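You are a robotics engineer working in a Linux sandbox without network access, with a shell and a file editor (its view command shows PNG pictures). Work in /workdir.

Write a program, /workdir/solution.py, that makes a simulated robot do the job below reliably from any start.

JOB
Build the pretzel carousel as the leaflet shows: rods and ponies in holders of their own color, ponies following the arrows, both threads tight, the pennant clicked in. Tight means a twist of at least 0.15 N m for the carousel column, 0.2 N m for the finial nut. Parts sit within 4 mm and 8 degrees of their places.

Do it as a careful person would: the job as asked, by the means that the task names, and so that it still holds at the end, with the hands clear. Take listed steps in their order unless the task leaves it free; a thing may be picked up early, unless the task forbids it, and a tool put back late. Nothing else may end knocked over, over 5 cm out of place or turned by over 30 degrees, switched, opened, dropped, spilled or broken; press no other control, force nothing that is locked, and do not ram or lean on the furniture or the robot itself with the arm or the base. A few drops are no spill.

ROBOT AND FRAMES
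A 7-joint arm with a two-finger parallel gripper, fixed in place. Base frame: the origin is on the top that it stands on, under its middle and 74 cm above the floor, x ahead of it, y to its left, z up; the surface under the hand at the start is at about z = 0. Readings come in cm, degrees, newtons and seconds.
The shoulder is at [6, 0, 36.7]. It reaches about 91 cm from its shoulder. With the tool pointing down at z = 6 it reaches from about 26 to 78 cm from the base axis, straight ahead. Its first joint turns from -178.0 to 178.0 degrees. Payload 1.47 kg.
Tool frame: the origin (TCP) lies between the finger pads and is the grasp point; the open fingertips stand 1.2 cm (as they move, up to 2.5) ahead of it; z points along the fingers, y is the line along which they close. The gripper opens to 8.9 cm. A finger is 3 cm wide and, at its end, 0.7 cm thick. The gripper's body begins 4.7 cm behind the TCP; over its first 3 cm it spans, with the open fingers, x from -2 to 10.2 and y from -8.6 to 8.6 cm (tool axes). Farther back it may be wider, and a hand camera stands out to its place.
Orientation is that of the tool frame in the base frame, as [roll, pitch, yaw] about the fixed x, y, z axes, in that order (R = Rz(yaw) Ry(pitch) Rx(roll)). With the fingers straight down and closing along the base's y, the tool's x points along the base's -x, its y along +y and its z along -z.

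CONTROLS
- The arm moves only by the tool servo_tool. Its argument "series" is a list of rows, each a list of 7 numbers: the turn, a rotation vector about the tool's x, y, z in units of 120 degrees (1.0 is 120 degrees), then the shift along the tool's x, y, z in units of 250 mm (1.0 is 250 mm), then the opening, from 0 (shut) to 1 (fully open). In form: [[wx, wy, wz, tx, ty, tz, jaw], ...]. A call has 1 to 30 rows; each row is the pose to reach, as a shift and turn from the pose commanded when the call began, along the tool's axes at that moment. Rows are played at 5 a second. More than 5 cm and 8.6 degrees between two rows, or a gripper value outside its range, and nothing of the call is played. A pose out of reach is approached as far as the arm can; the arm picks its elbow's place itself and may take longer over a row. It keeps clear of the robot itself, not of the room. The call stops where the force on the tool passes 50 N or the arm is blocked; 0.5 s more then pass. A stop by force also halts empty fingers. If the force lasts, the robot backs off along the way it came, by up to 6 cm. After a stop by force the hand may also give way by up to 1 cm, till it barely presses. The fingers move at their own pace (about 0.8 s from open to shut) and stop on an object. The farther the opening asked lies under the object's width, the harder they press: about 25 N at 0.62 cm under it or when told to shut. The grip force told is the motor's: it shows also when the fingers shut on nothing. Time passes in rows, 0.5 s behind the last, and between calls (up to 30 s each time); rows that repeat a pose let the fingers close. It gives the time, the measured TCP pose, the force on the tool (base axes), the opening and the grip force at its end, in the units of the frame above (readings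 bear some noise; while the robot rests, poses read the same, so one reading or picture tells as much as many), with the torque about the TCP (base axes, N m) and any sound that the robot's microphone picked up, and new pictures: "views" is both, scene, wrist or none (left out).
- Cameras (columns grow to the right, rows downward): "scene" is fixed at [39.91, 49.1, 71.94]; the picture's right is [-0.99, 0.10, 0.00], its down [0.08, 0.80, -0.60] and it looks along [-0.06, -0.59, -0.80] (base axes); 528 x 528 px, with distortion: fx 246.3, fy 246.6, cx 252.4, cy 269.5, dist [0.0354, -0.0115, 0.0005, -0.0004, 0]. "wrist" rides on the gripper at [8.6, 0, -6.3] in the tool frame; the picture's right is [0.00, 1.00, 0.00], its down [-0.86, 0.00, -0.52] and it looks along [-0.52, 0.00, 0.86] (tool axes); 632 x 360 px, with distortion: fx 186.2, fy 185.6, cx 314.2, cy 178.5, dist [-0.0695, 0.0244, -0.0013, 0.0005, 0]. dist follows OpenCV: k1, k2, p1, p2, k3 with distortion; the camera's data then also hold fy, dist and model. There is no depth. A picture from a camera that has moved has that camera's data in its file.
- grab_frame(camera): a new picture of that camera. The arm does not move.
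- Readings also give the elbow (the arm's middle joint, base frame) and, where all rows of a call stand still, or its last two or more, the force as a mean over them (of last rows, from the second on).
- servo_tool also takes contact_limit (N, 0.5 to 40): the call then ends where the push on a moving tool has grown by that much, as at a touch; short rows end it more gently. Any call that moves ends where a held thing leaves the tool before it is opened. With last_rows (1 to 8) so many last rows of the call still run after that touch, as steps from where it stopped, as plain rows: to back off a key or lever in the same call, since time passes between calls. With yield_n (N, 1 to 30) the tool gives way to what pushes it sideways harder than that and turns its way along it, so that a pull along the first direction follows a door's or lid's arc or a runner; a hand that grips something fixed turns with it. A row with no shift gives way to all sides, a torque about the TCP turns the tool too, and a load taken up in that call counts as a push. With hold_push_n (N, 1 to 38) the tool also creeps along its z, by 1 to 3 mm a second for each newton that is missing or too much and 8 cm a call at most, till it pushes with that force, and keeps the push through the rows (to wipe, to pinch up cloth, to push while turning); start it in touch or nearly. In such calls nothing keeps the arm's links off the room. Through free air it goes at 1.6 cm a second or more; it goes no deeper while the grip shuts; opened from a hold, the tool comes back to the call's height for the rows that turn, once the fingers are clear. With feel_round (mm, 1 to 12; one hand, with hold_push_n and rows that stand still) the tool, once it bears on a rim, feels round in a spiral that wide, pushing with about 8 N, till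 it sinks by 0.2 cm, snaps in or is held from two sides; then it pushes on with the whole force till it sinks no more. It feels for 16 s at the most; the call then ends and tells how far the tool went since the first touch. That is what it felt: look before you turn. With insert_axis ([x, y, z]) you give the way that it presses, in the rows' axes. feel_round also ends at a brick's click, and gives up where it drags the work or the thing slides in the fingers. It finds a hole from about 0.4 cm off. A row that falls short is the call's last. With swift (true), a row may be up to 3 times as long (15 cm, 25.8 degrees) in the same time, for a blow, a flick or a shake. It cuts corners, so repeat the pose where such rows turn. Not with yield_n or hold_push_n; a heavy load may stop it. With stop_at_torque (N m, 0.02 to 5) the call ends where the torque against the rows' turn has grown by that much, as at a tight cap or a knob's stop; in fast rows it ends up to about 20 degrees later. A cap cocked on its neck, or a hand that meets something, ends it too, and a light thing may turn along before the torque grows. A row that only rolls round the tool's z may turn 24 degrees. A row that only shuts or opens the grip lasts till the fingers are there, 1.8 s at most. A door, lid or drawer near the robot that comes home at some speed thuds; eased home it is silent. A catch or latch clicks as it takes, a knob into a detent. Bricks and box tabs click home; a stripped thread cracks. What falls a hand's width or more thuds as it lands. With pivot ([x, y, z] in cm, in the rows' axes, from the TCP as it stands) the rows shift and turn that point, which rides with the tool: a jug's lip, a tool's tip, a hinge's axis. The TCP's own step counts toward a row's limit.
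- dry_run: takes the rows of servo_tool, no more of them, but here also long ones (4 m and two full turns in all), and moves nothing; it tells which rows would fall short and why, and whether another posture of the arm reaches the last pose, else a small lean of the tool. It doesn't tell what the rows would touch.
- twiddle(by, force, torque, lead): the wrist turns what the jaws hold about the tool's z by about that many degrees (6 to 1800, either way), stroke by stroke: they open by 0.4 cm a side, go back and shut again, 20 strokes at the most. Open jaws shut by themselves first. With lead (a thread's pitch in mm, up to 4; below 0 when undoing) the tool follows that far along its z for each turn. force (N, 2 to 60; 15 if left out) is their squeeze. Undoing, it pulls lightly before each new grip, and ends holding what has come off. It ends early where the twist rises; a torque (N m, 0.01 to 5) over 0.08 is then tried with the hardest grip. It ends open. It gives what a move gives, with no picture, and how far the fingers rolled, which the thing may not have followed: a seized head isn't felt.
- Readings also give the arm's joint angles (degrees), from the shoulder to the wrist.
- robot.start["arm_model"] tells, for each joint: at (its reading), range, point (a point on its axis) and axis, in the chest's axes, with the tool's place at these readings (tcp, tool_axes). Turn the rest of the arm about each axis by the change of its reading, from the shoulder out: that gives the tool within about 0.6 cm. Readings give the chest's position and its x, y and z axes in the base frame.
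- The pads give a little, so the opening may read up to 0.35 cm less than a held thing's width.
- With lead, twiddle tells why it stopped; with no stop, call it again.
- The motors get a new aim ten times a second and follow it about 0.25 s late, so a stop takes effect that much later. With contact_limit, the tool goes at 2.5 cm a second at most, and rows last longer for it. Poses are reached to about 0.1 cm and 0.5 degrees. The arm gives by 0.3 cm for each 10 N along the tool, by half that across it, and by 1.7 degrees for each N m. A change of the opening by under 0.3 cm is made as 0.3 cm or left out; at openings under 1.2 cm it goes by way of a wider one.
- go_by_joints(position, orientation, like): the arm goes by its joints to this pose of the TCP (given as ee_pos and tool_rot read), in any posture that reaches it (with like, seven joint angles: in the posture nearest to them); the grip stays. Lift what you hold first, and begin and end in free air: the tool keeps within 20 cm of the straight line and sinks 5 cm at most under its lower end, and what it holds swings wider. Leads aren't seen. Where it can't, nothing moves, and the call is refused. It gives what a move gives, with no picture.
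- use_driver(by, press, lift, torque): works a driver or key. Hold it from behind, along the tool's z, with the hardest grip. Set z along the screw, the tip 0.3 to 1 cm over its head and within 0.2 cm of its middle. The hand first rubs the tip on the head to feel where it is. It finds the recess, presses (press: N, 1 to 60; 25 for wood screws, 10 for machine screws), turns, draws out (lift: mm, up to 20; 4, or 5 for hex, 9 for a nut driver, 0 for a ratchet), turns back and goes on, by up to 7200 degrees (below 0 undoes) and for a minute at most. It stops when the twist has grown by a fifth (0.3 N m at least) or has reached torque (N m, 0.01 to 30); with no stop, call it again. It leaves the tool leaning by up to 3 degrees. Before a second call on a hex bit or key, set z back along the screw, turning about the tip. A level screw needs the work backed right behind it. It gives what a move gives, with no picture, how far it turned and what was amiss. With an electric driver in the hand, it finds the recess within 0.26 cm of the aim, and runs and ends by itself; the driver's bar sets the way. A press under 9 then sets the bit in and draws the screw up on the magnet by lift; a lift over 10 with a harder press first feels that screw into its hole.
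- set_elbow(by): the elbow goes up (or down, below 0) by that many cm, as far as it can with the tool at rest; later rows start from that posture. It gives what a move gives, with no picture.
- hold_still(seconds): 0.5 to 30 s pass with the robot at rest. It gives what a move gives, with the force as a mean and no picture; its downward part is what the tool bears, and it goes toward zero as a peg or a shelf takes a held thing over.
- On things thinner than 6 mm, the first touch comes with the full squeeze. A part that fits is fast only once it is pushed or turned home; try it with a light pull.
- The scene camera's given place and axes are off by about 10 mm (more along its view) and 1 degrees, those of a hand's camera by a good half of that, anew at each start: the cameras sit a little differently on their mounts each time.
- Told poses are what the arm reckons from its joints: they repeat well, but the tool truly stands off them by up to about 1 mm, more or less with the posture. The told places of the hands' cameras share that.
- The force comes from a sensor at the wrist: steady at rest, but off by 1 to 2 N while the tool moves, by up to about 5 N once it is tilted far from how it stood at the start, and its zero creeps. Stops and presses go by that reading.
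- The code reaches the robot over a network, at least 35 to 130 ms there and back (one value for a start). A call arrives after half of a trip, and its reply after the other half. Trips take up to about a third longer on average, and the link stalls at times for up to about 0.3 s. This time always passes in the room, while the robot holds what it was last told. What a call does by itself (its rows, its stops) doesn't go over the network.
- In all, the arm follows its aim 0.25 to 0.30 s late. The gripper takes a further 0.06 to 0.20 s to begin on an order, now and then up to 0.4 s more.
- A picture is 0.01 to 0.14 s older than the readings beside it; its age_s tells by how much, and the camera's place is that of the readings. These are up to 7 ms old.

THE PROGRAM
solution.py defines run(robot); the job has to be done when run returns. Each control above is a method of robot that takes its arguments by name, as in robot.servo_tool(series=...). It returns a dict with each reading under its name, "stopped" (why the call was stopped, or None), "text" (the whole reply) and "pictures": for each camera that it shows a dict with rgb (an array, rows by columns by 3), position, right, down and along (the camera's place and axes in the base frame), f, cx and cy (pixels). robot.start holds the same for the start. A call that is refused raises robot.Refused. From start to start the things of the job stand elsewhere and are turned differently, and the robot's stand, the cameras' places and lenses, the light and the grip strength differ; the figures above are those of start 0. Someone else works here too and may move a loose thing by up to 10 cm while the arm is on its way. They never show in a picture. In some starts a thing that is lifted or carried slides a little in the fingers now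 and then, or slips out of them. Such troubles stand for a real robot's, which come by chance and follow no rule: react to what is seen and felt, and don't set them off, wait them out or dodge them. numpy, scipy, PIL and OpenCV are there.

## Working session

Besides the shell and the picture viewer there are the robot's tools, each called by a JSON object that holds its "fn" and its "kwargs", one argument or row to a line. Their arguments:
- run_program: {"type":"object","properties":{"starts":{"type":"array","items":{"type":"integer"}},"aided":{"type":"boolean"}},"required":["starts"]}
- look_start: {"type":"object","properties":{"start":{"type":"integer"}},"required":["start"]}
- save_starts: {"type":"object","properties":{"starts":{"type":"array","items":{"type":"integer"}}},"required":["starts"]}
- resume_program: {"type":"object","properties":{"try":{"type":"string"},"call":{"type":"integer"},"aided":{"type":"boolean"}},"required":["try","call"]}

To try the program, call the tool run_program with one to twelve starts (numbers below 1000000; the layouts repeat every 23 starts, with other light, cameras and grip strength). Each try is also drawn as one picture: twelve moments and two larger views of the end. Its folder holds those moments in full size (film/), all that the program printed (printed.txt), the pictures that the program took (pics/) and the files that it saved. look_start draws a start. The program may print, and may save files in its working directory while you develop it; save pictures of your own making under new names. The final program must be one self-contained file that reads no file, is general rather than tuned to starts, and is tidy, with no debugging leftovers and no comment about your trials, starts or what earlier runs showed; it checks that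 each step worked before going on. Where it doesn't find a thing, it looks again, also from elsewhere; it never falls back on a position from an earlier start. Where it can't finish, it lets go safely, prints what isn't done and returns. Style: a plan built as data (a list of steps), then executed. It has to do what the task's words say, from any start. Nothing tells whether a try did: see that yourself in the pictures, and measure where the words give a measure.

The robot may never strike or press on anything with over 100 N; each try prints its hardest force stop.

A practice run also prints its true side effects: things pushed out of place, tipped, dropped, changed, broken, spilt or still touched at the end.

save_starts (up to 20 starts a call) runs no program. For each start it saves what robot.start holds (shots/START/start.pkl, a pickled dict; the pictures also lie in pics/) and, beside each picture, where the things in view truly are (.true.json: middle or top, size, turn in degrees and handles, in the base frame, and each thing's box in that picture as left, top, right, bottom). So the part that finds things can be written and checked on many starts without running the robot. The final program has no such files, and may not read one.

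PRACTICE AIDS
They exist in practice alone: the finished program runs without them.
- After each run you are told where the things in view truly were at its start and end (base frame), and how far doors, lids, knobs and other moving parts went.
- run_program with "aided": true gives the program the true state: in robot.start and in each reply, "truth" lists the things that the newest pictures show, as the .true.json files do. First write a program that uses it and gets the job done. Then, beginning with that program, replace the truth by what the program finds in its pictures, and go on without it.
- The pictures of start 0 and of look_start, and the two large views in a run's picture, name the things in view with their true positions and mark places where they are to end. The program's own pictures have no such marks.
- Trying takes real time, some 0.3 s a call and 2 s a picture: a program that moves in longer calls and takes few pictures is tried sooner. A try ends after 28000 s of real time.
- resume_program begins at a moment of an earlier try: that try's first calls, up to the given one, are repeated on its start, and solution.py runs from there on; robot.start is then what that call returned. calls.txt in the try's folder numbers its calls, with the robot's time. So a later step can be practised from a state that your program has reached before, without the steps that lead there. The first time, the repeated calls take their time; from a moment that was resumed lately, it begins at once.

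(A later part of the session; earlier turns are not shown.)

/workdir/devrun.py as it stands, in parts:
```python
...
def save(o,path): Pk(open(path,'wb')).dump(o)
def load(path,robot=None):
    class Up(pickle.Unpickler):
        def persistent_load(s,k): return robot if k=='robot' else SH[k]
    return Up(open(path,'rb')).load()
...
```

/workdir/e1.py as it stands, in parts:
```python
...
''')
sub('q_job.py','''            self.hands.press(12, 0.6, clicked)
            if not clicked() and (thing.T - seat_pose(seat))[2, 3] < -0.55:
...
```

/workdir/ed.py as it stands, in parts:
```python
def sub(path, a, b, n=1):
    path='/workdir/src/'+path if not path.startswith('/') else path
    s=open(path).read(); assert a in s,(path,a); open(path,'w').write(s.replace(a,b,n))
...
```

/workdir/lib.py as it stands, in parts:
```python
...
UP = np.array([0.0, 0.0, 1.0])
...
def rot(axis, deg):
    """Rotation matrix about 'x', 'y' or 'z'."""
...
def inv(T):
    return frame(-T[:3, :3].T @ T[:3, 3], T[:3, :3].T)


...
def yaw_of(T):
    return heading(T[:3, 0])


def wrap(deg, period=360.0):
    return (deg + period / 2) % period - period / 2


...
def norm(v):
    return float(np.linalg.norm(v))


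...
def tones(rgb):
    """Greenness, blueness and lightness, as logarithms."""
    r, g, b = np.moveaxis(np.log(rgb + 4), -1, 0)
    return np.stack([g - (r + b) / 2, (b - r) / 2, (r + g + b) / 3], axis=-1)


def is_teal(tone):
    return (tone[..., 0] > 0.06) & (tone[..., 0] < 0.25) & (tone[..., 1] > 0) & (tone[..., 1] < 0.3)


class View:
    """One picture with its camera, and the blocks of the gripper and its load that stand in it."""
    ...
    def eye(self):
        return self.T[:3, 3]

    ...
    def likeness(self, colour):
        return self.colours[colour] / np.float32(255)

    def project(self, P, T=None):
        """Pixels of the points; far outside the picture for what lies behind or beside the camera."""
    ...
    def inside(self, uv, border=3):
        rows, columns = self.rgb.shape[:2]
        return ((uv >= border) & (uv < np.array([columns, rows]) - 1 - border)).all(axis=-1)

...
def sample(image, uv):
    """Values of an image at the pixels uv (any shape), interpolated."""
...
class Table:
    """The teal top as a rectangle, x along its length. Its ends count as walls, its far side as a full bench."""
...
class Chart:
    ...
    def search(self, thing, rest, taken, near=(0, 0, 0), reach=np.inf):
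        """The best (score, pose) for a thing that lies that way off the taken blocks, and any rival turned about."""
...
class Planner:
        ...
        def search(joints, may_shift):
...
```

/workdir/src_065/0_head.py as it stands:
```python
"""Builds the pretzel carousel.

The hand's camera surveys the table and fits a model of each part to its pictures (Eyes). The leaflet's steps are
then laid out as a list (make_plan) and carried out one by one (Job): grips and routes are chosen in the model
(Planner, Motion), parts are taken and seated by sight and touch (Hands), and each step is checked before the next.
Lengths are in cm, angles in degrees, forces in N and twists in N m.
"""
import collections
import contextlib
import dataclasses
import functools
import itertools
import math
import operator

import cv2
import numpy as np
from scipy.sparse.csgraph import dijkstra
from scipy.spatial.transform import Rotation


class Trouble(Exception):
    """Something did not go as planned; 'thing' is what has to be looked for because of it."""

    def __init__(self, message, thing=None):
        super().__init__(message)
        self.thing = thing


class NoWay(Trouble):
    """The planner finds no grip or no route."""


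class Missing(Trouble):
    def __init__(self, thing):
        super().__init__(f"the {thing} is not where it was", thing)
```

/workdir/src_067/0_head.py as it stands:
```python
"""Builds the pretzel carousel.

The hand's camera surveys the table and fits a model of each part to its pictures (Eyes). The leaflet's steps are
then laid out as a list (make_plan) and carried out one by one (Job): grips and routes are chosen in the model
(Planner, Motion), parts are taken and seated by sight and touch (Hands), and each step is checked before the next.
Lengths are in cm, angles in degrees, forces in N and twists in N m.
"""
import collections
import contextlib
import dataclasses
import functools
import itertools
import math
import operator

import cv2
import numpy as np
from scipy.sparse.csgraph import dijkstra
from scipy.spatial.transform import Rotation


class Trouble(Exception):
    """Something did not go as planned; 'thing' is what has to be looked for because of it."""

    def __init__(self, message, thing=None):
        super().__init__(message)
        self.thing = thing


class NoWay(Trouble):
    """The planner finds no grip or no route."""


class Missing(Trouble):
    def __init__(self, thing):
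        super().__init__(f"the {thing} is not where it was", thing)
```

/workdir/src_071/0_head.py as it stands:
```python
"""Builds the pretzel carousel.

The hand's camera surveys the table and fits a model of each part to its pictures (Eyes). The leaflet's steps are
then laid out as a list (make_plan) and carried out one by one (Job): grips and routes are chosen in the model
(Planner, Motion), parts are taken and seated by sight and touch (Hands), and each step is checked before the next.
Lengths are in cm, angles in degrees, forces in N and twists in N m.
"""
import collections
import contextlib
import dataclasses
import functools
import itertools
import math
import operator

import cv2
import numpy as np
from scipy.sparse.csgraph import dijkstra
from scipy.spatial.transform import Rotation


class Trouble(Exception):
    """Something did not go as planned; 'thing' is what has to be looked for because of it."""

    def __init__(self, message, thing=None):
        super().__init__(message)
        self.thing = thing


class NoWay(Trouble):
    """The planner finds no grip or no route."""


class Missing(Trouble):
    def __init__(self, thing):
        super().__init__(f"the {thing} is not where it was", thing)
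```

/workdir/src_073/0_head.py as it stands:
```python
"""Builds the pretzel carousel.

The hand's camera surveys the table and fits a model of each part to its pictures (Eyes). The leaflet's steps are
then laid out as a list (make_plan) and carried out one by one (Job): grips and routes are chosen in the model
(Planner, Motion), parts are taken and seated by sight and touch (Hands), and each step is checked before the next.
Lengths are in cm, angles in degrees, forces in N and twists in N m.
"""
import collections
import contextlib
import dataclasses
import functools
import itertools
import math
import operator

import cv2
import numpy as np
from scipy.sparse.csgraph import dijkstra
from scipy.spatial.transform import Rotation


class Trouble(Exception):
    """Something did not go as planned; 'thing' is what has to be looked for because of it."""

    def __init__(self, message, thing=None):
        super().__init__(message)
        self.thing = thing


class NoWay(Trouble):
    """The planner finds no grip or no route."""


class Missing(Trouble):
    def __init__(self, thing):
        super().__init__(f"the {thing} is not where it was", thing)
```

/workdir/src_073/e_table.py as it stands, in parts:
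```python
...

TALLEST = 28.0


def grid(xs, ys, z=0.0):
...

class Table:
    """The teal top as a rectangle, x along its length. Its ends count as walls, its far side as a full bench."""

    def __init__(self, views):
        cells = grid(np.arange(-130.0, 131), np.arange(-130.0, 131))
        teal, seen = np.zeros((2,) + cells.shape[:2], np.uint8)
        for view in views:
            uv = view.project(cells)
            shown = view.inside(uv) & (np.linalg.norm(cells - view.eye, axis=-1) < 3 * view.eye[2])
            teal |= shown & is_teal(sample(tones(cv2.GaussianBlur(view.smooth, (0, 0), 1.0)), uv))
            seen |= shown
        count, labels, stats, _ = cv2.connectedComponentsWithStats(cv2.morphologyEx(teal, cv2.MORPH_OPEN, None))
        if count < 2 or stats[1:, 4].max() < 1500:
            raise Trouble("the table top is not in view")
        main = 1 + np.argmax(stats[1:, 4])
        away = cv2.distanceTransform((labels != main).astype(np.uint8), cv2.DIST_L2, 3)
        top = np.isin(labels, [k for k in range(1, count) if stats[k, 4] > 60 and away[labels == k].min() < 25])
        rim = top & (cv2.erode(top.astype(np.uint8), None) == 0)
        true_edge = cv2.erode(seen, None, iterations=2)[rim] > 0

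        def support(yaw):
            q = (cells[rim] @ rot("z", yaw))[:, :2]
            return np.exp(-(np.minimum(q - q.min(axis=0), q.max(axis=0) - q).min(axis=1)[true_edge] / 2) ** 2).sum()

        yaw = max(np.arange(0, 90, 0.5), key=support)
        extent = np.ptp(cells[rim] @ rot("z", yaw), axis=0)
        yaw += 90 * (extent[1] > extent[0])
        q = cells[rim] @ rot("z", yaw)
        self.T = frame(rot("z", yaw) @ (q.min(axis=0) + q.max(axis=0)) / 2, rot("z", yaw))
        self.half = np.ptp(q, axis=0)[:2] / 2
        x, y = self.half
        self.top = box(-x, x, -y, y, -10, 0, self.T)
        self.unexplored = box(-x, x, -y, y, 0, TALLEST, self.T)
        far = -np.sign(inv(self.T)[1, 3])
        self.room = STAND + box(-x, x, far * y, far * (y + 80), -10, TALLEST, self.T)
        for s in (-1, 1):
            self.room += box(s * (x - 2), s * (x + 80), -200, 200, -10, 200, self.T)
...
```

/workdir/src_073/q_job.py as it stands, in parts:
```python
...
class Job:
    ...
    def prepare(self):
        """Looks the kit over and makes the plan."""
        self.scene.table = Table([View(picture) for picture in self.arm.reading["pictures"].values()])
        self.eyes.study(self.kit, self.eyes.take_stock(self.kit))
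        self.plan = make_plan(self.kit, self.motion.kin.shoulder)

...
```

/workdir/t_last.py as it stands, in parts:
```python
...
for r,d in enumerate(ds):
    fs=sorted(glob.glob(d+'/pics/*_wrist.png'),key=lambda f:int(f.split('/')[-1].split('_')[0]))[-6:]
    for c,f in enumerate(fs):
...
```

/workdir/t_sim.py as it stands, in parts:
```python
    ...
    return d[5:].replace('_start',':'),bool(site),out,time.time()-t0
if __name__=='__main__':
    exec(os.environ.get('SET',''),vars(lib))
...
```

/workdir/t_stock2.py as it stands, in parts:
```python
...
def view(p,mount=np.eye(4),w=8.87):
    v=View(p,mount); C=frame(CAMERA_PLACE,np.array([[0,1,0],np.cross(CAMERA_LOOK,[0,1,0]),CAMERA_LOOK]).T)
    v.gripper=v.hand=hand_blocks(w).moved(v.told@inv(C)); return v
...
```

View /workdir/runs/073_start1097/film.png

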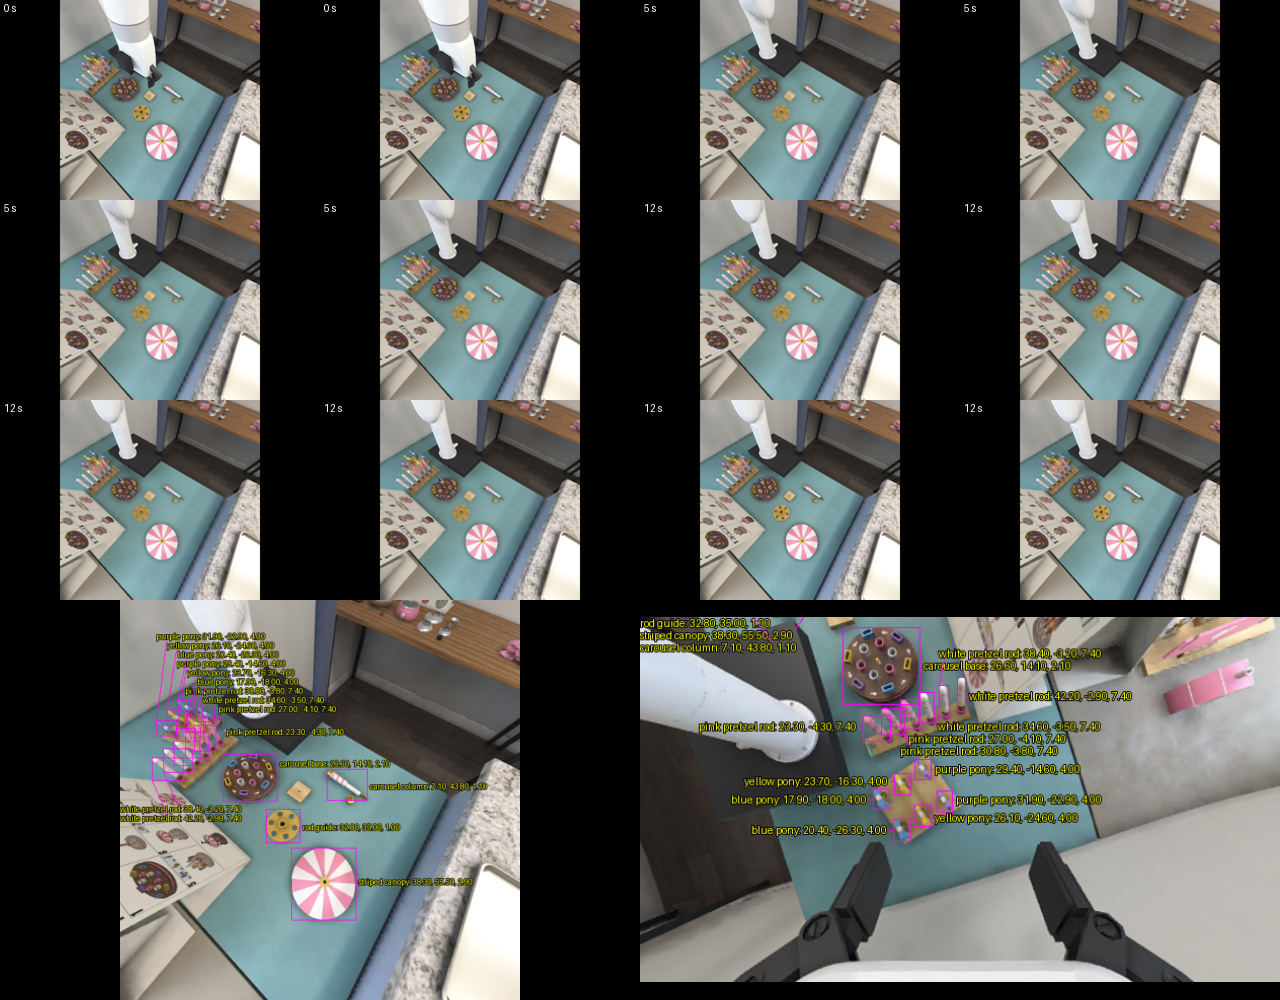

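```bash
cd /workdir && cat src/c_view.py; cat runs/073_start1097/pics/000_scene.json; ls shots | wc -l; ls runs/*/pics/000_scene.png | wc -l; grep -ln "Table(" *.py
```

```text
# ---------------------------------------------------------------- pictures

ROD_COLOURS = ("pink", "white")
PONY_COLOURS = ("blue", "yellow", "purple")

# Relative to the table top: the two ends of a stretch in (greenness, blueness), and bounds of lightness.
COLOURS = {"table": ((0.0, 0.02), (-0.015, -0.05), -9, 9),
           "white": ((-0.11, -0.08), (-0.16, -0.21), -0.15, 9),
           "pink": ((-0.27, -0.2), (-0.48, -0.33), -0.5, 9),
           "brown": ((-0.15, -0.25), (-0.17, -0.47), -9, -0.25),
           "wood": ((-0.05, -0.3), (-0.05, -0.43), -0.7, 9),
           "brass": ((0.02, -0.43), (0.32, -0.85), -9, 9),
           "yellow": ((0.14, -0.56), (0.32, -0.85), -9, 9),
           "blue": ((-0.11, 0.04), (-0.07, 0.2), -9, 9),
           "purple": ((-0.3, -0.08), (-0.48, -0.04), -9, 9),
           "green": ((0.12, 0.03), (0.45, 0.35), -9, 9),
           "dark": ((-0.13, -0.1), (-0.15, -0.15), -9, -0.7)}
MIXED = {"candy": ROD_COLOURS, "paint": PONY_COLOURS + ("brass",), "baked": ("brown", "wood")}


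def likenesses(tone):
    """From 0 to 1 for each named colour: how well tones, taken relative to the table's, agree with it."""
    apart = {}
    for colour, (a, b, darkest, lightest) in COLOURS.items():
        d, stretch = tone[..., :2] - np.float32(a), np.float32(b) - np.float32(a)
        d -= np.clip(d @ stretch / (stretch @ stretch), 0, 1)[..., None] * stretch
        beyond = np.maximum(0, np.maximum(darkest - tone[..., 2], tone[..., 2] - lightest))
        apart[colour] = (d[..., 0] ** 2 + d[..., 1] ** 2) / 0.045 ** 2 + (beyond / 0.12) ** 2
    nearest = np.min(list(apart.values()), axis=0)
    likeness = {colour: np.exp(0.44 * nearest - 0.5 * d) for colour, d in apart.items()}
    return likeness | {name: np.max([likeness[c] for c in colours], axis=0) for name, colours in MIXED.items()}


def tones(rgb):
    """Greenness, blueness and lightness, as logarithms."""
    r, g, b = np.moveaxis(np.log(rgb + 4), -1, 0)
    return np.stack([g - (r + b) / 2, (b - r) / 2, (r + g + b) / 3], axis=-1)


def is_teal(tone):
    return (tone[..., 0] > 0.06) & (tone[..., 0] < 0.25) & (tone[..., 1] > 0) & (tone[..., 1] < 0.3)


class View:
    """One picture with its camera, and the blocks of the gripper and its load that stand in it."""

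    def __init__(self, picture, mount=np.eye(4), gripper=Blocks(), load=Blocks(), teal_before=(0.13, 0.11, 4.85)):
        self.rgb = np.asarray(picture["rgb"])
        u, _, vt = np.linalg.svd(np.array([picture["right"], picture["down"], picture["along"]], float).T)
        self.told = frame(picture["position"], u @ vt)
        self.T = self.told @ mount
        self.focal = np.array([picture["f"], picture.get("fy", picture["f"])], float)
        self.centre = np.array([picture["cx"], picture["cy"]], float)
        self.dist = np.array(picture.get("dist", np.zeros(5)), float)
        self.gripper, self.hand = gripper, gripper + load
        self.smooth = cv2.GaussianBlur(np.float32(self.rgb), (0, 0), 0.6)
        tone = tones(self.smooth)
        teal = is_teal(tone)
        self.teal = np.median(tone[teal], axis=0) if teal.mean() > 0.05 else teal_before
        self.tone = (tone - self.teal).astype(np.float32)

    @property
    def eye(self):
        return self.T[:3, 3]

    def colours(self):
        return {colour: np.uint8(255 * likeness) for colour, likeness in likenesses(self.tone).items()}

    def likeness(self, colour):
        return self.colours[colour] / np.float32(255)

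    def project(self, P, T=None):
        """Pixels of the points; far outside the picture for what lies behind or beside the camera."""
        q = apply(inv(self.T if T is None else T), P)
        depth = np.maximum(q[..., 2], 1e-3)
        x, y = np.clip(q[..., 0] / depth, -2.4, 2.4), np.clip(q[..., 1] / depth, -1.6, 1.6)
        k1, k2, p1, p2, k3 = self.dist[:5]
        r2 = x * x + y * y
        gain = 1 + r2 * (k1 + r2 * (k2 + r2 * k3))
        uv = np.stack([x * gain + 2 * p1 * x * y + p2 * (r2 + 2 * x * x),
                       y * gain + p1 * (r2 + 2 * y * y) + 2 * p2 * x * y], axis=-1) * self.focal + self.centre
        return np.where(((q[..., 2] > 1e-3) & (np.abs(x) < 2.4) & (np.abs(y) < 1.6))[..., None], uv, -1e3)

    def inside(self, uv, border=3):
        rows, columns = self.rgb.shape[:2]
        return ((uv >= border) & (uv < np.array([columns, rows]) - 1 - border)).all(axis=-1)

    def rays(self, uv):
        camera = np.array([[self.focal[0], 0, self.centre[0]], [0, self.focal[1], self.centre[1]], [0, 0, 1]])
        n = cv2.undistortPointsIter(np.asarray(uv, float).reshape(-1, 1, 2), camera, self.dist, None, None,
                                    (cv2.TERM_CRITERIA_COUNT, 20, 0)).reshape(-1, 2)
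        return np.c_[n, np.ones(len(n))] @ self.T[:3, :3].T


def sample(image, uv):
    """Values of an image at the pixels uv (any shape), interpolated."""
    flat_uv = uv.reshape(-1, 2).astype(np.float32)
    n = len(flat_uv)
    padded = np.zeros((n // 1000 + 1, 1000, 2), np.float32)
    padded.reshape(-1, 2)[:n] = flat_uv
    out = cv2.remap(image, padded, None, cv2.INTER_LINEAR, borderMode=cv2.BORDER_REPLICATE)
    return out.reshape((-1,) + image.shape[2:])[:n].reshape(uv.shape[:-1] + image.shape[2:])


{"position": [39.55, 49.65, 55.75], "right": [-0.615, 0.7885, 0.0], "down": [0.7294, 0.5689, -0.3798], "along": [-0.2994, -0.2336, -0.9251], "f": 218.8, "cx": 252.4, "cy": 269.5, "fy": 219.1, "dist": [0.0354, -0.0115, 0.0005, -0.0004, 0], "model": "radial", "age_s": 0.032}63
131
lib.py
lib_old.py
solution.py
t_col.py
t_find.py
t_hit.py
t_plan.py
t_stock.py
t_stock2.py
```

View /workdir/runs/073_start1097/pics/000_scene.png

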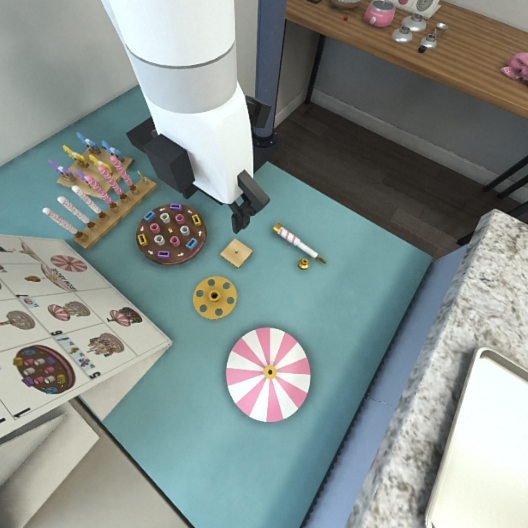

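View /workdir/runs/073_start1097/pics/000_wrist.png

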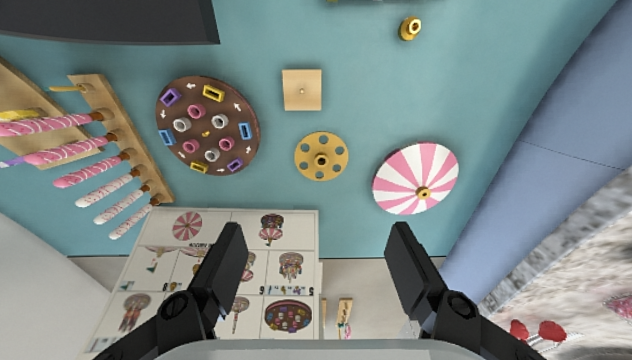

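```bash
cd /workdir && cat > t_tab.py <<'E'
import glob,json,sys,re,pickle
from PIL import Image
from lib import *
def pic(p):
    d=json.load(open(p[:-4]+'.json')); d['rgb']=np.array(Image.open(p).convert('RGB')); return d
def starts():
    out={}
    for p in sorted(glob.glob('runs/*/pics/000_scene.png')+glob.glob('shots/*/pics/000_scene.png')):
        out[int(re.search(r'(\d+)/pics',p).group(1))]=p
    return out
if __name__=='__main__':
    R={}
    for s,p in sorted(starts().items()):
        t=Table([View(pic(p)),View(pic(p.replace('scene','wrist')))])
        c=inv(t.T)[:2,3]; far=-np.sign(c[1])
        R[s]=(*(t.half*2).round(0),round(wrap(yaw_of(t.T)+(far<0)*180),1),*np.round([-t.half[0]-c[0]*far,t.half[0]-c[0]*far],0))
    pickle.dump(R,open(sys.argv[1],'wb'))
    for l in range(23):
        r={s:v for s,v in R.items() if s%23==l}; A=np.array(list(r.values())); m=np.median(A,0)
        print(l,len(r),m,{s:tuple(map(float,v)) for s,v in r.items() if np.abs(np.array(v)-m).max()>4.5 and abs(v[2]-m[2])<300})
E
python3 t_tab.py tab_old.pkl
```

```text
0 9 [119.  81. -90. -53.  67.] {0: (122.0, 86.0, -90.5, -55.0, 67.0), 1081: (119.0, 82.0, -92.5, -58.0, 62.0), 2300: (125.0, 81.0, -90.0, -55.0, 70.0)}
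1 6 [ 121.5   82.5 -135.   -95.5   25.5] {}
2 8 [121.    82.5    0.25 -35.    85.  ] {2: (115.0, 82.0, 0.0, -31.0, 84.0), 1037: (139.0, 83.0, 1.5, -35.0, 104.0)}
3 6 [120.   80.  -90.  -25.5  95.5] {3: (116.0, 81.0, -91.0, -29.0, 87.0), 1084: (121.0, 75.0, -90.5, -27.0, 95.0)}
4 7 [ 120.   82. -180.  -95.   24.] {}
5 6 [120.    79.5  -89.75 -94.    24.5 ] {5: (115.0, 78.0, -90.0, -94.0, 21.0), 1086: (125.0, 82.0, -88.0, -94.0, 31.0)}
6 7 [121.  80. -90. -46.  74.] {}
7 7 [120.  81. -90. -25.  95.] {}
8 6 [120.  82.   0. -20. 100.] {}
9 6 [ 120.    81.5 -180.   -95.    25. ] {}
10 7 [119.  81.   0. -21. 100.] {1045: (125.0, 84.0, 0.0, -23.0, 102.0), 1068: (127.0, 86.0, 0.0, -22.0, 105.0)}
11 6 [ 120.    81.5 -135.   -85.5   35. ] {1092: (126.0, 84.0, -133.5, -88.0, 38.0)}
12 7 [120.  81. -45. -45.  76.] {}
13 8 [119.5  83.    0.  -19.5 100. ] {}
14 8 [ 120.    81.5 -135.   -95.    24. ] {60: (126.0, 87.0, -135.0, -97.0, 29.0), 2314: (123.0, 83.0, -136.0, -100.0, 24.0)}
15 6 [ 120.    80.5 -135.   -85.5   34.5] {}
16 6 [121.   80.  -90.  -75.   46.5] {1097: (127.0, 81.0, -90.0, -74.0, 53.0)}
17 7 [ 122.   82. -135.  -96.   24.] {1052: (124.0, 88.0, -135.0, -100.0, 24.0), 1098: (117.0, 81.0, -136.0, -94.0, 22.0)}
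18 7 [ 122.   81. -135.  -86.   35.] {2318: (124.0, 83.0, -135.0, -84.0, 40.0)}
19 7 [120.  81. -90. -96.  24.] {1100: (142.0, 87.0, -91.5, -114.0, 28.0)}
20 5 [122.  82. -45. -34.  86.] {1055: (125.0, 82.0, -45.0, -39.0, 86.0)}
21 5 [ 121.   82. -135.  -97.   24.] {1079: (126.0, 82.0, -134.5, -98.0, 28.0)}
22 7 [ 121.   83. -135.  -97.   24.] {22: (116.0, 83.0, -135.0, -98.0, 18.0)}
```

```bash
cd /workdir && cat > t_tab2.py <<'E'
from t_tab import *
import multiprocessing as mp
def desc(t):
    c=inv(t.T)[:2,3]; far=-np.sign(c[1])
    return (*(t.half*2).round(0),round(wrap(yaw_of(t.T)+(far<0)*180+5)-5,1),*np.round([-t.half[0]-c[0]*far,t.half[0]-c[0]*far],0))
def f(a):
    s,p=a; out=[desc(Table([View(pic(p)),View(pic(p.replace('scene','wrist')))]))]
    ws=sorted(glob.glob(p[:-13]+'*_wrist.png'),key=lambda f:int(f.split('/')[-1].split('_')[0]))[1:7]
    return s,out+([desc(Table([View(pic(w)) for w in ws]))] if len(ws)==6 and s>200 else [])
if __name__=='__main__':
    R=dict(mp.Pool(4).map(f,sorted(starts().items())))
    E=[[],[]]
    for l in range(23):
        r={s:v for s,v in R.items() if s%23==l}; m=np.median([v[1] for v in r.values() if len(v)>1],0)
        for k in (0,1): E[k]+=[(s,*(np.array(v[k])-m)) for s,v in r.items() if len(v)>k]
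        print(l,m,end='; ')
    for k in (0,1):
        A=np.array(E[k]); over=np.maximum(-A[:,4],A[:,5]); under=np.maximum(A[:,4],-A[:,5])
        print('\n',len(A),'over',[(int(A[i,0]),float(over[i])) for i in np.argsort(-over)[:12]],'\n under',[(int(A[i,0]),float(under[i])) for i in np.argsort(-under)[:8]],'\n yaw',np.sort(np.abs(wrap(A[:,3])))[-5:])
E
nproc; python3 t_tab2.py; python3 - <<'E'
from t_tab import *
S=starts(); rows=[]
for s in (1037,1100,1097):
    a=[]
    for p in (S[s],S[s].replace('scene','wrist')):
        v=View(pic(p)); m=is_teal(tones(cv2.GaussianBlur(v.smooth,(0,0),1.0))); im=v.rgb.copy()
        l=v.likeness('table')>.5; im[m&~l]=(255,0,0); im[m&l]=im[m&l]*.6+np.array([0,100,0]); a.append(cv2.resize(im,(int(im.shape[1]*360/im.shape[0]),360)))
    rows.append(np.hstack(a))
w=max(r.shape[1] for r in rows); Image.fromarray(np.vstack([np.pad(r,((0,0),(0,w-r.shape[1]),(0,0))) for r in rows])).save('v/a.png')
E
```

```text
2
0 [120.  81. -90. -55.  65.]; 1 [ 123.    82.  -135.5  -97.    26. ]; 2 [120.5   81.5   -0.25 -36.5   83.5 ]; 3 [121.  82. -90. -25.  95.]; 4 [ 118.5   79.  -180.   -94.5   24. ]; 5 [119.  80. -90. -95.  24.]; 6 [122.   81.5 -90.  -46.5  75.5]; 7 [119.5  80.  -90.  -24.5  95.5]; 8 [121.  80.   0. -20. 100.]; 9 [ 120.   81. -180.  -95.   24.]; 10 [120.5  82.    0.  -20.5 100.5]; 11 [ 122.   82. -135.  -86.   36.]; 12 [121.5  82.  -45.  -45.   76. ]; 13 [120.5  81.    0.  -20.   99.5]; 14 [ 121.   82. -135.  -95.   25.]; 15 [ 120.    81.  -135.5  -85.    35. ]; 16 [118.5  79.  -89.5 -74.5  44. ]; 17 [ 121.   81. -135.  -95.   25.]; 18 [ 122.   82. -135.  -86.   36.]; 19 [119.  80. -90. -95.  25.]; 20 [123.  83. -45. -36.  87.]; 21 [ 122.   83. -135.  -96.   26.]; 22 [ 120.   81. -135.  -95.   24.]; 
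 154 over [(1037, 20.5), (1100, 19.0), (1097, 9.0), (1086, 7.0), (1052, 5.0), (2314, 5.0), (1075, 5.0), (2300, 5.0), (2322, 5.0), (1068, 4.5), (59, 4.5), (1090, 4.0)] 
 under [(3, 8.0), (22, 6.0), (2, 5.5), (1058, 5.0), (1062, 4.0), (1035, 4.0), (56, 3.5), (2306, 3.5)] 
 yaw [1.75 2.   2.   2.   2.5 ]

 87 over [(1037, 79.5), (1075, 10.0), (1095, 3.0), (1071, 3.0), (1049, 3.0), (1048, 2.5), (1061, 2.0), (2300, 2.0), (1086, 2.0), (1044, 2.0), (1047, 2.0), (1062, 2.0)] 
 under [(1037, 48.5), (1101, 3.0), (1060, 2.5), (1082, 2.0), (1031, 2.0), (1042, 1.5), (2306, 1.5), (1083, 1.5)] 
 yaw [ 0.5   0.5   1.    1.   89.75]
```

View /workdir/v/a.png

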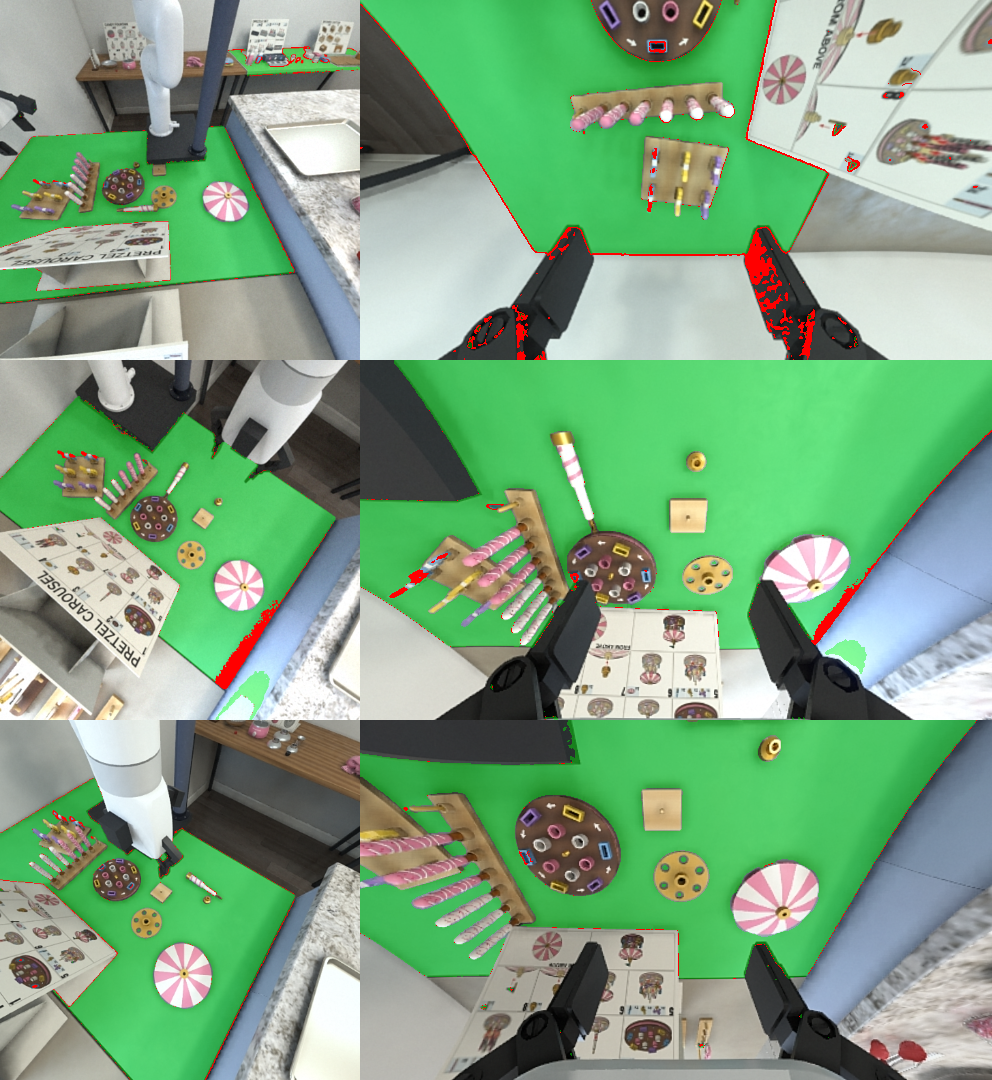

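```bash
cd /workdir && python3 - <<'E'
from ed import sub
sub('e_table.py','''TALLEST = 28.0
''','''TALLEST = 28.0
ELBOW_ROOM = 20.0
''')
sub('e_table.py','''class Table:
    """The teal top as a rectangle, x along its length. Its ends count as walls, its far side as a full bench."""

    def __init__(self, views):
''','''def table_mask(view):
    """The pixels that show the table top; what is nearly black or outshone may seem teal too, and is left out."""
    lit = (view.tone[..., 2] > -0.75) & (view.smooth.max(axis=-1) < 248)
    return np.float32(lit & is_teal(view.tone + view.teal) & (view.likeness("table") > 0.5))


class Table:
    """The teal top as a rectangle, x along its length. Its ends count as walls, its far side as a full bench.
    Only so much of it counts as is sure if the cameras look lower than they are said to, by the angle 'doubt'."""

    def __init__(self, views, doubt=0.0):
''')
sub('e_table.py','''            uv = view.project(cells)
            shown = view.inside(uv) & (np.linalg.norm(cells - view.eye, axis=-1) < 3 * view.eye[2])
            teal |= shown & is_teal(sample(tones(cv2.GaussianBlur(view.smooth, (0, 0), 1.0)), uv))
''','''            distance = np.linalg.norm(cells - view.eye, axis=-1)
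            uv = view.project(cells + math.radians(doubt) * distance[..., None] * UP)
            shown = view.inside(uv) & (distance < 3 * view.eye[2])
            teal |= shown & (sample(cv2.GaussianBlur(table_mask(view), (0, 0), 1.0), uv) > 0.5)
''')
sub('e_table.py','''        q = cells[rim] @ rot("z", yaw)
        self.T''','''        q = np.r_[cells[rim] @ rot("z", yaw), [(-ELBOW_ROOM, 0, 0), (ELBOW_ROOM, 0, 0)]]
        self.T''')
sub('q_job.py','''self.arm.reading["pictures"].values()])''','''self.arm.reading["pictures"].values()], doubt=2.5)''')
E
sh mk.sh; sed -i "s/View(pic(p.replace('scene','wrist')))\]))\]$/View(pic(p.replace('scene','wrist')))],float(sys.argv[1])))]/" t_tab2.py; grep -n "argv" t_tab2.py | cut -c1-160; time python3 t_tab2.py 2.5
```

```text
7:    s,p=a; out=[desc(Table([View(pic(p)),View(pic(p.replace('scene','wrist')))],float(sys.argv[1])))]
0 [120.   80.5 -90.  -55.   65. ]; 1 [ 122.   82. -135.  -96.   26.]; 2 [119.5  80.5   0.  -35.5  84. ]; 3 [121.  82. -90. -25.  96.]; 4 [ 118.5   79.  -180.   -94.5   24. ]; 5 [119.  80. -90. -95.  24.]; 6 [121.   80.5 -90.  -45.5  75. ]; 7 [119.5  80.  -90.  -25.   95. ]; 8 [120.  80.   0. -20. 100.]; 9 [ 120.   81. -180.  -95.   24.]; 10 [120.5  82.    0.  -20.5 100.5]; 11 [ 122.   81. -135.  -86.   36.]; 12 [121.  82. -45. -45.  76.]; 13 [121.  81.   0. -20. 100.]; 14 [ 121.   81. -135.  -95.   25.]; 15 [ 120.    80.  -135.5  -85.    35. ]; 16 [118.5  79.  -89.5 -74.5  44. ]; 17 [ 120.   81. -135.  -95.   25.]; 18 [ 122.    81.5 -135.   -86.    36. ]; 19 [119.  80. -90. -95.  25.]; 20 [122.  83. -45. -35.  87.]; 21 [ 123.   82. -135.  -96.   27.]; 22 [ 120.   80. -135.  -95.   24.]; 
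 154 over [(2314, 2.0), (2302, 0.5), (1074, 0.5), (0, 0.0), (31, -0.0), (8, -0.0), (1043, -0.0), (1066, -0.0), (54, -0.0), (59, -0.0), (2313, -0.0), (1048, -0.0)] 
 under [(3, 11.0), (2319, 11.0), (2306, 10.5), (9, 10.0), (41, 10.0), (1048, 10.0), (25, 10.0), (23, 9.0)] 
 yaw [1.5 1.5 2.  2.  2. ]

 87 over [(1095, 3.0), (1049, 3.0), (2302, 2.5), (1062, 2.5), (1048, 2.0), (1044, 2.0), (1086, 2.0), (2300, 2.0), (1071, 2.0), (1080, 2.0), (1087, 1.5), (1088, 1.0)] 
 under [(1101, 3.0), (1038, 2.0), (1031, 2.0), (1079, 2.0), (1091, 1.5), (1060, 1.5), (2306, 1.5), (1085, 1.5)] 
 yaw [0.5 1.  1.  1.  3. ]
real	1m4.981s
user	2m4.191s
sys	0m2.827s
```

```bash
cd /workdir && ls && wc -l src/*.py && cat mk.sh && diff -r src src_073 | head -150
```

```text
__pycache__
c1.py
c2.py
cal007.pkl
ctx.py
dev.py
devrun.py
drift.pkl
drift2.pkl
dv.py
e0.txt
e1.py
e1.txt
e2.py
ed.py
ep.py
ep2.sh
fake.py
fore.pkl
geo.py
hand.pkl
hand2.pkl
hand3.pkl
held032.pkl
lg.py
lib.py
lib_old.py
lo
m2.py
m3.py
m4.py
m5.py
m6.py
m7.py
m8.py
m9.py
meas.py
mk.sh
mont.py
mounts024.pkl
ov.py
pairs.pkl
pics
pl.sh
poke.pkl
probe_marker.py
ref.pkl
refu.pkl
runs
shots
sim0.pkl
sim1.out
sim1.pkl
sol_base.py
sol_dev.py
sol_drag.py
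sol_drop.py
sol_peek.py
solution.py
sq.sh
src
src_038
src_041
src_042
src_044
src_046
src_049
src_051
src_052
src_060
src_061
src_065
src_067
src_071
src_073
st_a.txt
st_b.txt
start0
t_arm.py
t_asc.py
t_cal.py
t_clear.py
t_col.py
t_crop.py
t_dq.py
t_drag.py
t_drift.py
t_drift2.py
t_edge.py
t_end.py
t_find.py
t_flat.py
t_foot.py
t_fore.py
t_g.py
t_gap.py
t_gr.py
t_hand.py
t_hand2.py
t_hand3.py
t_held.py
t_hit.py
t_ik.py
t_ins.py
t_job.py
t_last.py
t_lie.py
t_lo.py
t_lo2.py
t_lo3.py
t_lo4.py
t_lo5.py
t_loc.py
t_loc0.py
t_loc2.py
t_los.py
t_map.py
t_miss.py
t_moved.py
t_narrow.py
t_nog.py
t_open.py
t_ov.py
t_pc.py
t_pen.py
t_perch.py
t_pin.py
t_plan.py
t_pn.py
t_pn2.py
t_poke.py
t_pred.py
t_pv.py
t_pw.py
t_q.py
t_rack.py
t_ref.py
t_ref2.py
t_refu.py
t_refu2.py
t_refu3.py
t_refu4.py
t_refu5.py
t_room.py
t_route.py
t_scene.py
t_see.py
t_self.py
t_self2.py
t_sim.py
t_simshow.py
t_slide.py
t_spot.py
t_stock.py
t_stock2.py
t_stock3.py
t_study.py
t_survey.py
t_sv.py
t_tab.py
t_tab2.py
t_tray.py
t_tray2.py
t_unused.py
t_wall.py
t_way.py
t_weak.py
t_why.py
t_wr.py
t_x.py
t_y.py
tab_old.pkl
tray.pkl
v
x_grip.py
xl.py
    38 src/0_head.py
   170 src/a_kin.py
   153 src/b_solids.py
   105 src/c_view.py
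    94 src/d_body.py
    61 src/e_table.py
   268 src/f_shapes.py
   234 src/g_fit.py
   131 src/h_search.py
   152 src/i_motion.py
    76 src/j_arm.py
    79 src/k_mover.py
   287 src/l_eyes.py
   306 src/m_plan.py
   276 src/n_hands.py
    62 src/p_kit.py
   201 src/q_job.py
  2693 total
cat src/0_head.py src/[a-y]_*.py > lib.py
diff -r src/e_table.py src_073/e_table.py
4d3
< ELBOW_ROOM = 20.0
11,16d9
< def table_mask(view):
<     """The pixels that show the table top; what is nearly black or outshone may seem teal too, and is left out."""
<     lit = (view.tone[..., 2] > -0.75) & (view.smooth.max(axis=-1) < 248)
<     return np.float32(lit & is_teal(view.tone + view.teal) & (view.likeness("table") > 0.5))
< 
< 
18,19c11
<     """The teal top as a rectangle, x along its length. Its ends count as walls, its far side as a full bench.
<     Only so much of it counts as is sure if the cameras look lower than they are said to, by the angle 'doubt'."""
---
>     """The teal top as a rectangle, x along its length. Its ends count as walls, its far side as a full bench."""
21c13
<     def __init__(self, views, doubt=0.0):
---
>     def __init__(self, views):
25,28c17,19
<             distance = np.linalg.norm(cells - view.eye, axis=-1)
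<             uv = view.project(cells + math.radians(doubt) * distance[..., None] * UP)
<             shown = view.inside(uv) & (distance < 3 * view.eye[2])
<             teal |= shown & (sample(cv2.GaussianBlur(table_mask(view), (0, 0), 1.0), uv) > 0.5)
---
>             uv = view.project(cells)
>             shown = view.inside(uv) & (np.linalg.norm(cells - view.eye, axis=-1) < 3 * view.eye[2])
>             teal |= shown & is_teal(sample(tones(cv2.GaussianBlur(view.smooth, (0, 0), 1.0)), uv))
46c37
<         q = np.r_[cells[rim] @ rot("z", yaw), [(-ELBOW_ROOM, 0, 0), (ELBOW_ROOM, 0, 0)]]
---
>         q = cells[rim] @ rot("z", yaw)
diff -r src/q_job.py src_073/q_job.py
21c21
<         self.scene.table = Table([View(picture) for picture in self.arm.reading["pictures"].values()], doubt=2.5)
---
>         self.scene.table = Table([View(picture) for picture in self.arm.reading["pictures"].values()])
```

```bash
cd /workdir && cat src/k_mover.py
```

```text
# ---------------------------------------------------------------- travel

CRUISE = 15.0
ESCAPES = 150
STEADY = 4.5


def lowest(T, balls):
    return (apply(T, balls[:, :3])[:, 2] - balls[:, 3]).min()


class Mover:
    """Takes the hand and its load through free air, over all loose things where it can."""

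    def __init__(self, arm, motion, scene):
        self.arm, self.motion, self.scene = arm, motion, scene

    def riders(self):
        loads = [moved_balls(load.local, load.shape.balls) for load in self.arm.guests]
        return np.concatenate([hand_balls(round(self.arm.width, 1))] + loads)

    def fits(self, posture):
        return self.motion.spare(posture, padded(self.riders(), TRAVEL_MARGIN), self.scene.obstacles()) > 0.3

    def stops(self, goal, posture, escapes):
        """The postures to pass before the given one, or None where there is no way."""
        here, riders, blocks = self.arm.joints, self.riders(), self.scene.obstacles()
        floor = box(-200, 200, -200, 200, -1, min(CRUISE, lowest(self.arm.T, riders), lowest(goal, riders)) - TRAVEL_MARGIN)
        attempts = [(blocks + floor, 0), (blocks, 0)] + [(blocks, escapes)] * bool(escapes)
        route = next(filter(None, (self.motion.route(here, posture, riders, blocks, *terms) for terms in attempts)), None)
        return route and [q for a, b in zip([here] + route, route) for q in self.motion.legs(a, b)][:-1]

    def go(self, goal, posture, escapes=ESCAPES):
        """Tells whether there was a way. Where the arm takes another posture than planned, the rest is planned anew."""
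        for _ in range(6):
            stops = self.stops(goal, posture, escapes)
            if stops is None:
                break
            if all(self.swing(q) for q in stops):
                self.swing(posture, goal)
                return True
        return False

    def go_to_any(self, places, escapes=0):
        """Goes to the first of the places (tool pose, posture) that is free and has a way; tells whether one had."""
        free = (place for place in places if self.fits(place[1]))
        return any(self.go(*place, escapes) for place in itertools.islice(free, 4))

    def approach(self, halt, goal, contact_limit):
        """Slides the tool to a halt on its way to the goal, provided the arm stays clear all the way. Near a singularity
        the elbow may swing unforeseen; there the tool goes bit by bit, and the arm's course is worked out anew each time."""
        poses, blocks = beeline(self.arm.asked, halt, 0.4), self.scene.obstacles()
        while poses:
            Q = np.array([q for q, _ in self.motion.course(self.arm.joints, poses + beeline(halt, goal, 0.4))])
            if self.motion.arm_gaps(Q, blocks).min() < 0.5:
                raise Trouble("the arm would swing out too far")
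            count = len(poses) if self.motion.kin.dexterity(Q) > STEADY else min(5, len(poses))
            self.arm.slide(poses[count - 1], contact_limit=contact_limit)
            poses = [] if self.arm.reading["stopped"] else poses[count:]

    def retreat(self):
        """Raises the hand well clear, as far as the arm readily can."""
        poses = [shifted(self.arm.T, z * UP) for z in range(2, 15, 2)]
        self.go_to_any(list(zip(poses, self.motion.along(self.arm.joints, poses)))[::-1])

    def swing(self, posture, goal=None, halvings=3):
        """Goes to a posture by the joints, in two halves where the robot refuses; tells whether it took that posture."""
        try:
            self.arm.swing(self.motion.kin.forward(posture)[0] if goal is None else goal, posture)
        except Trouble:
            if not halvings:
                raise
            self.swing((self.arm.joints + posture) / 2, None, halvings - 1)
            self.swing(posture, goal, halvings - 1)
        if self.arm.reading["stopped"]:
            raise Trouble(f"the arm was stopped on its way: {self.arm.reading['stopped']}")
        return np.abs(self.arm.joints - posture).max() < 25
```

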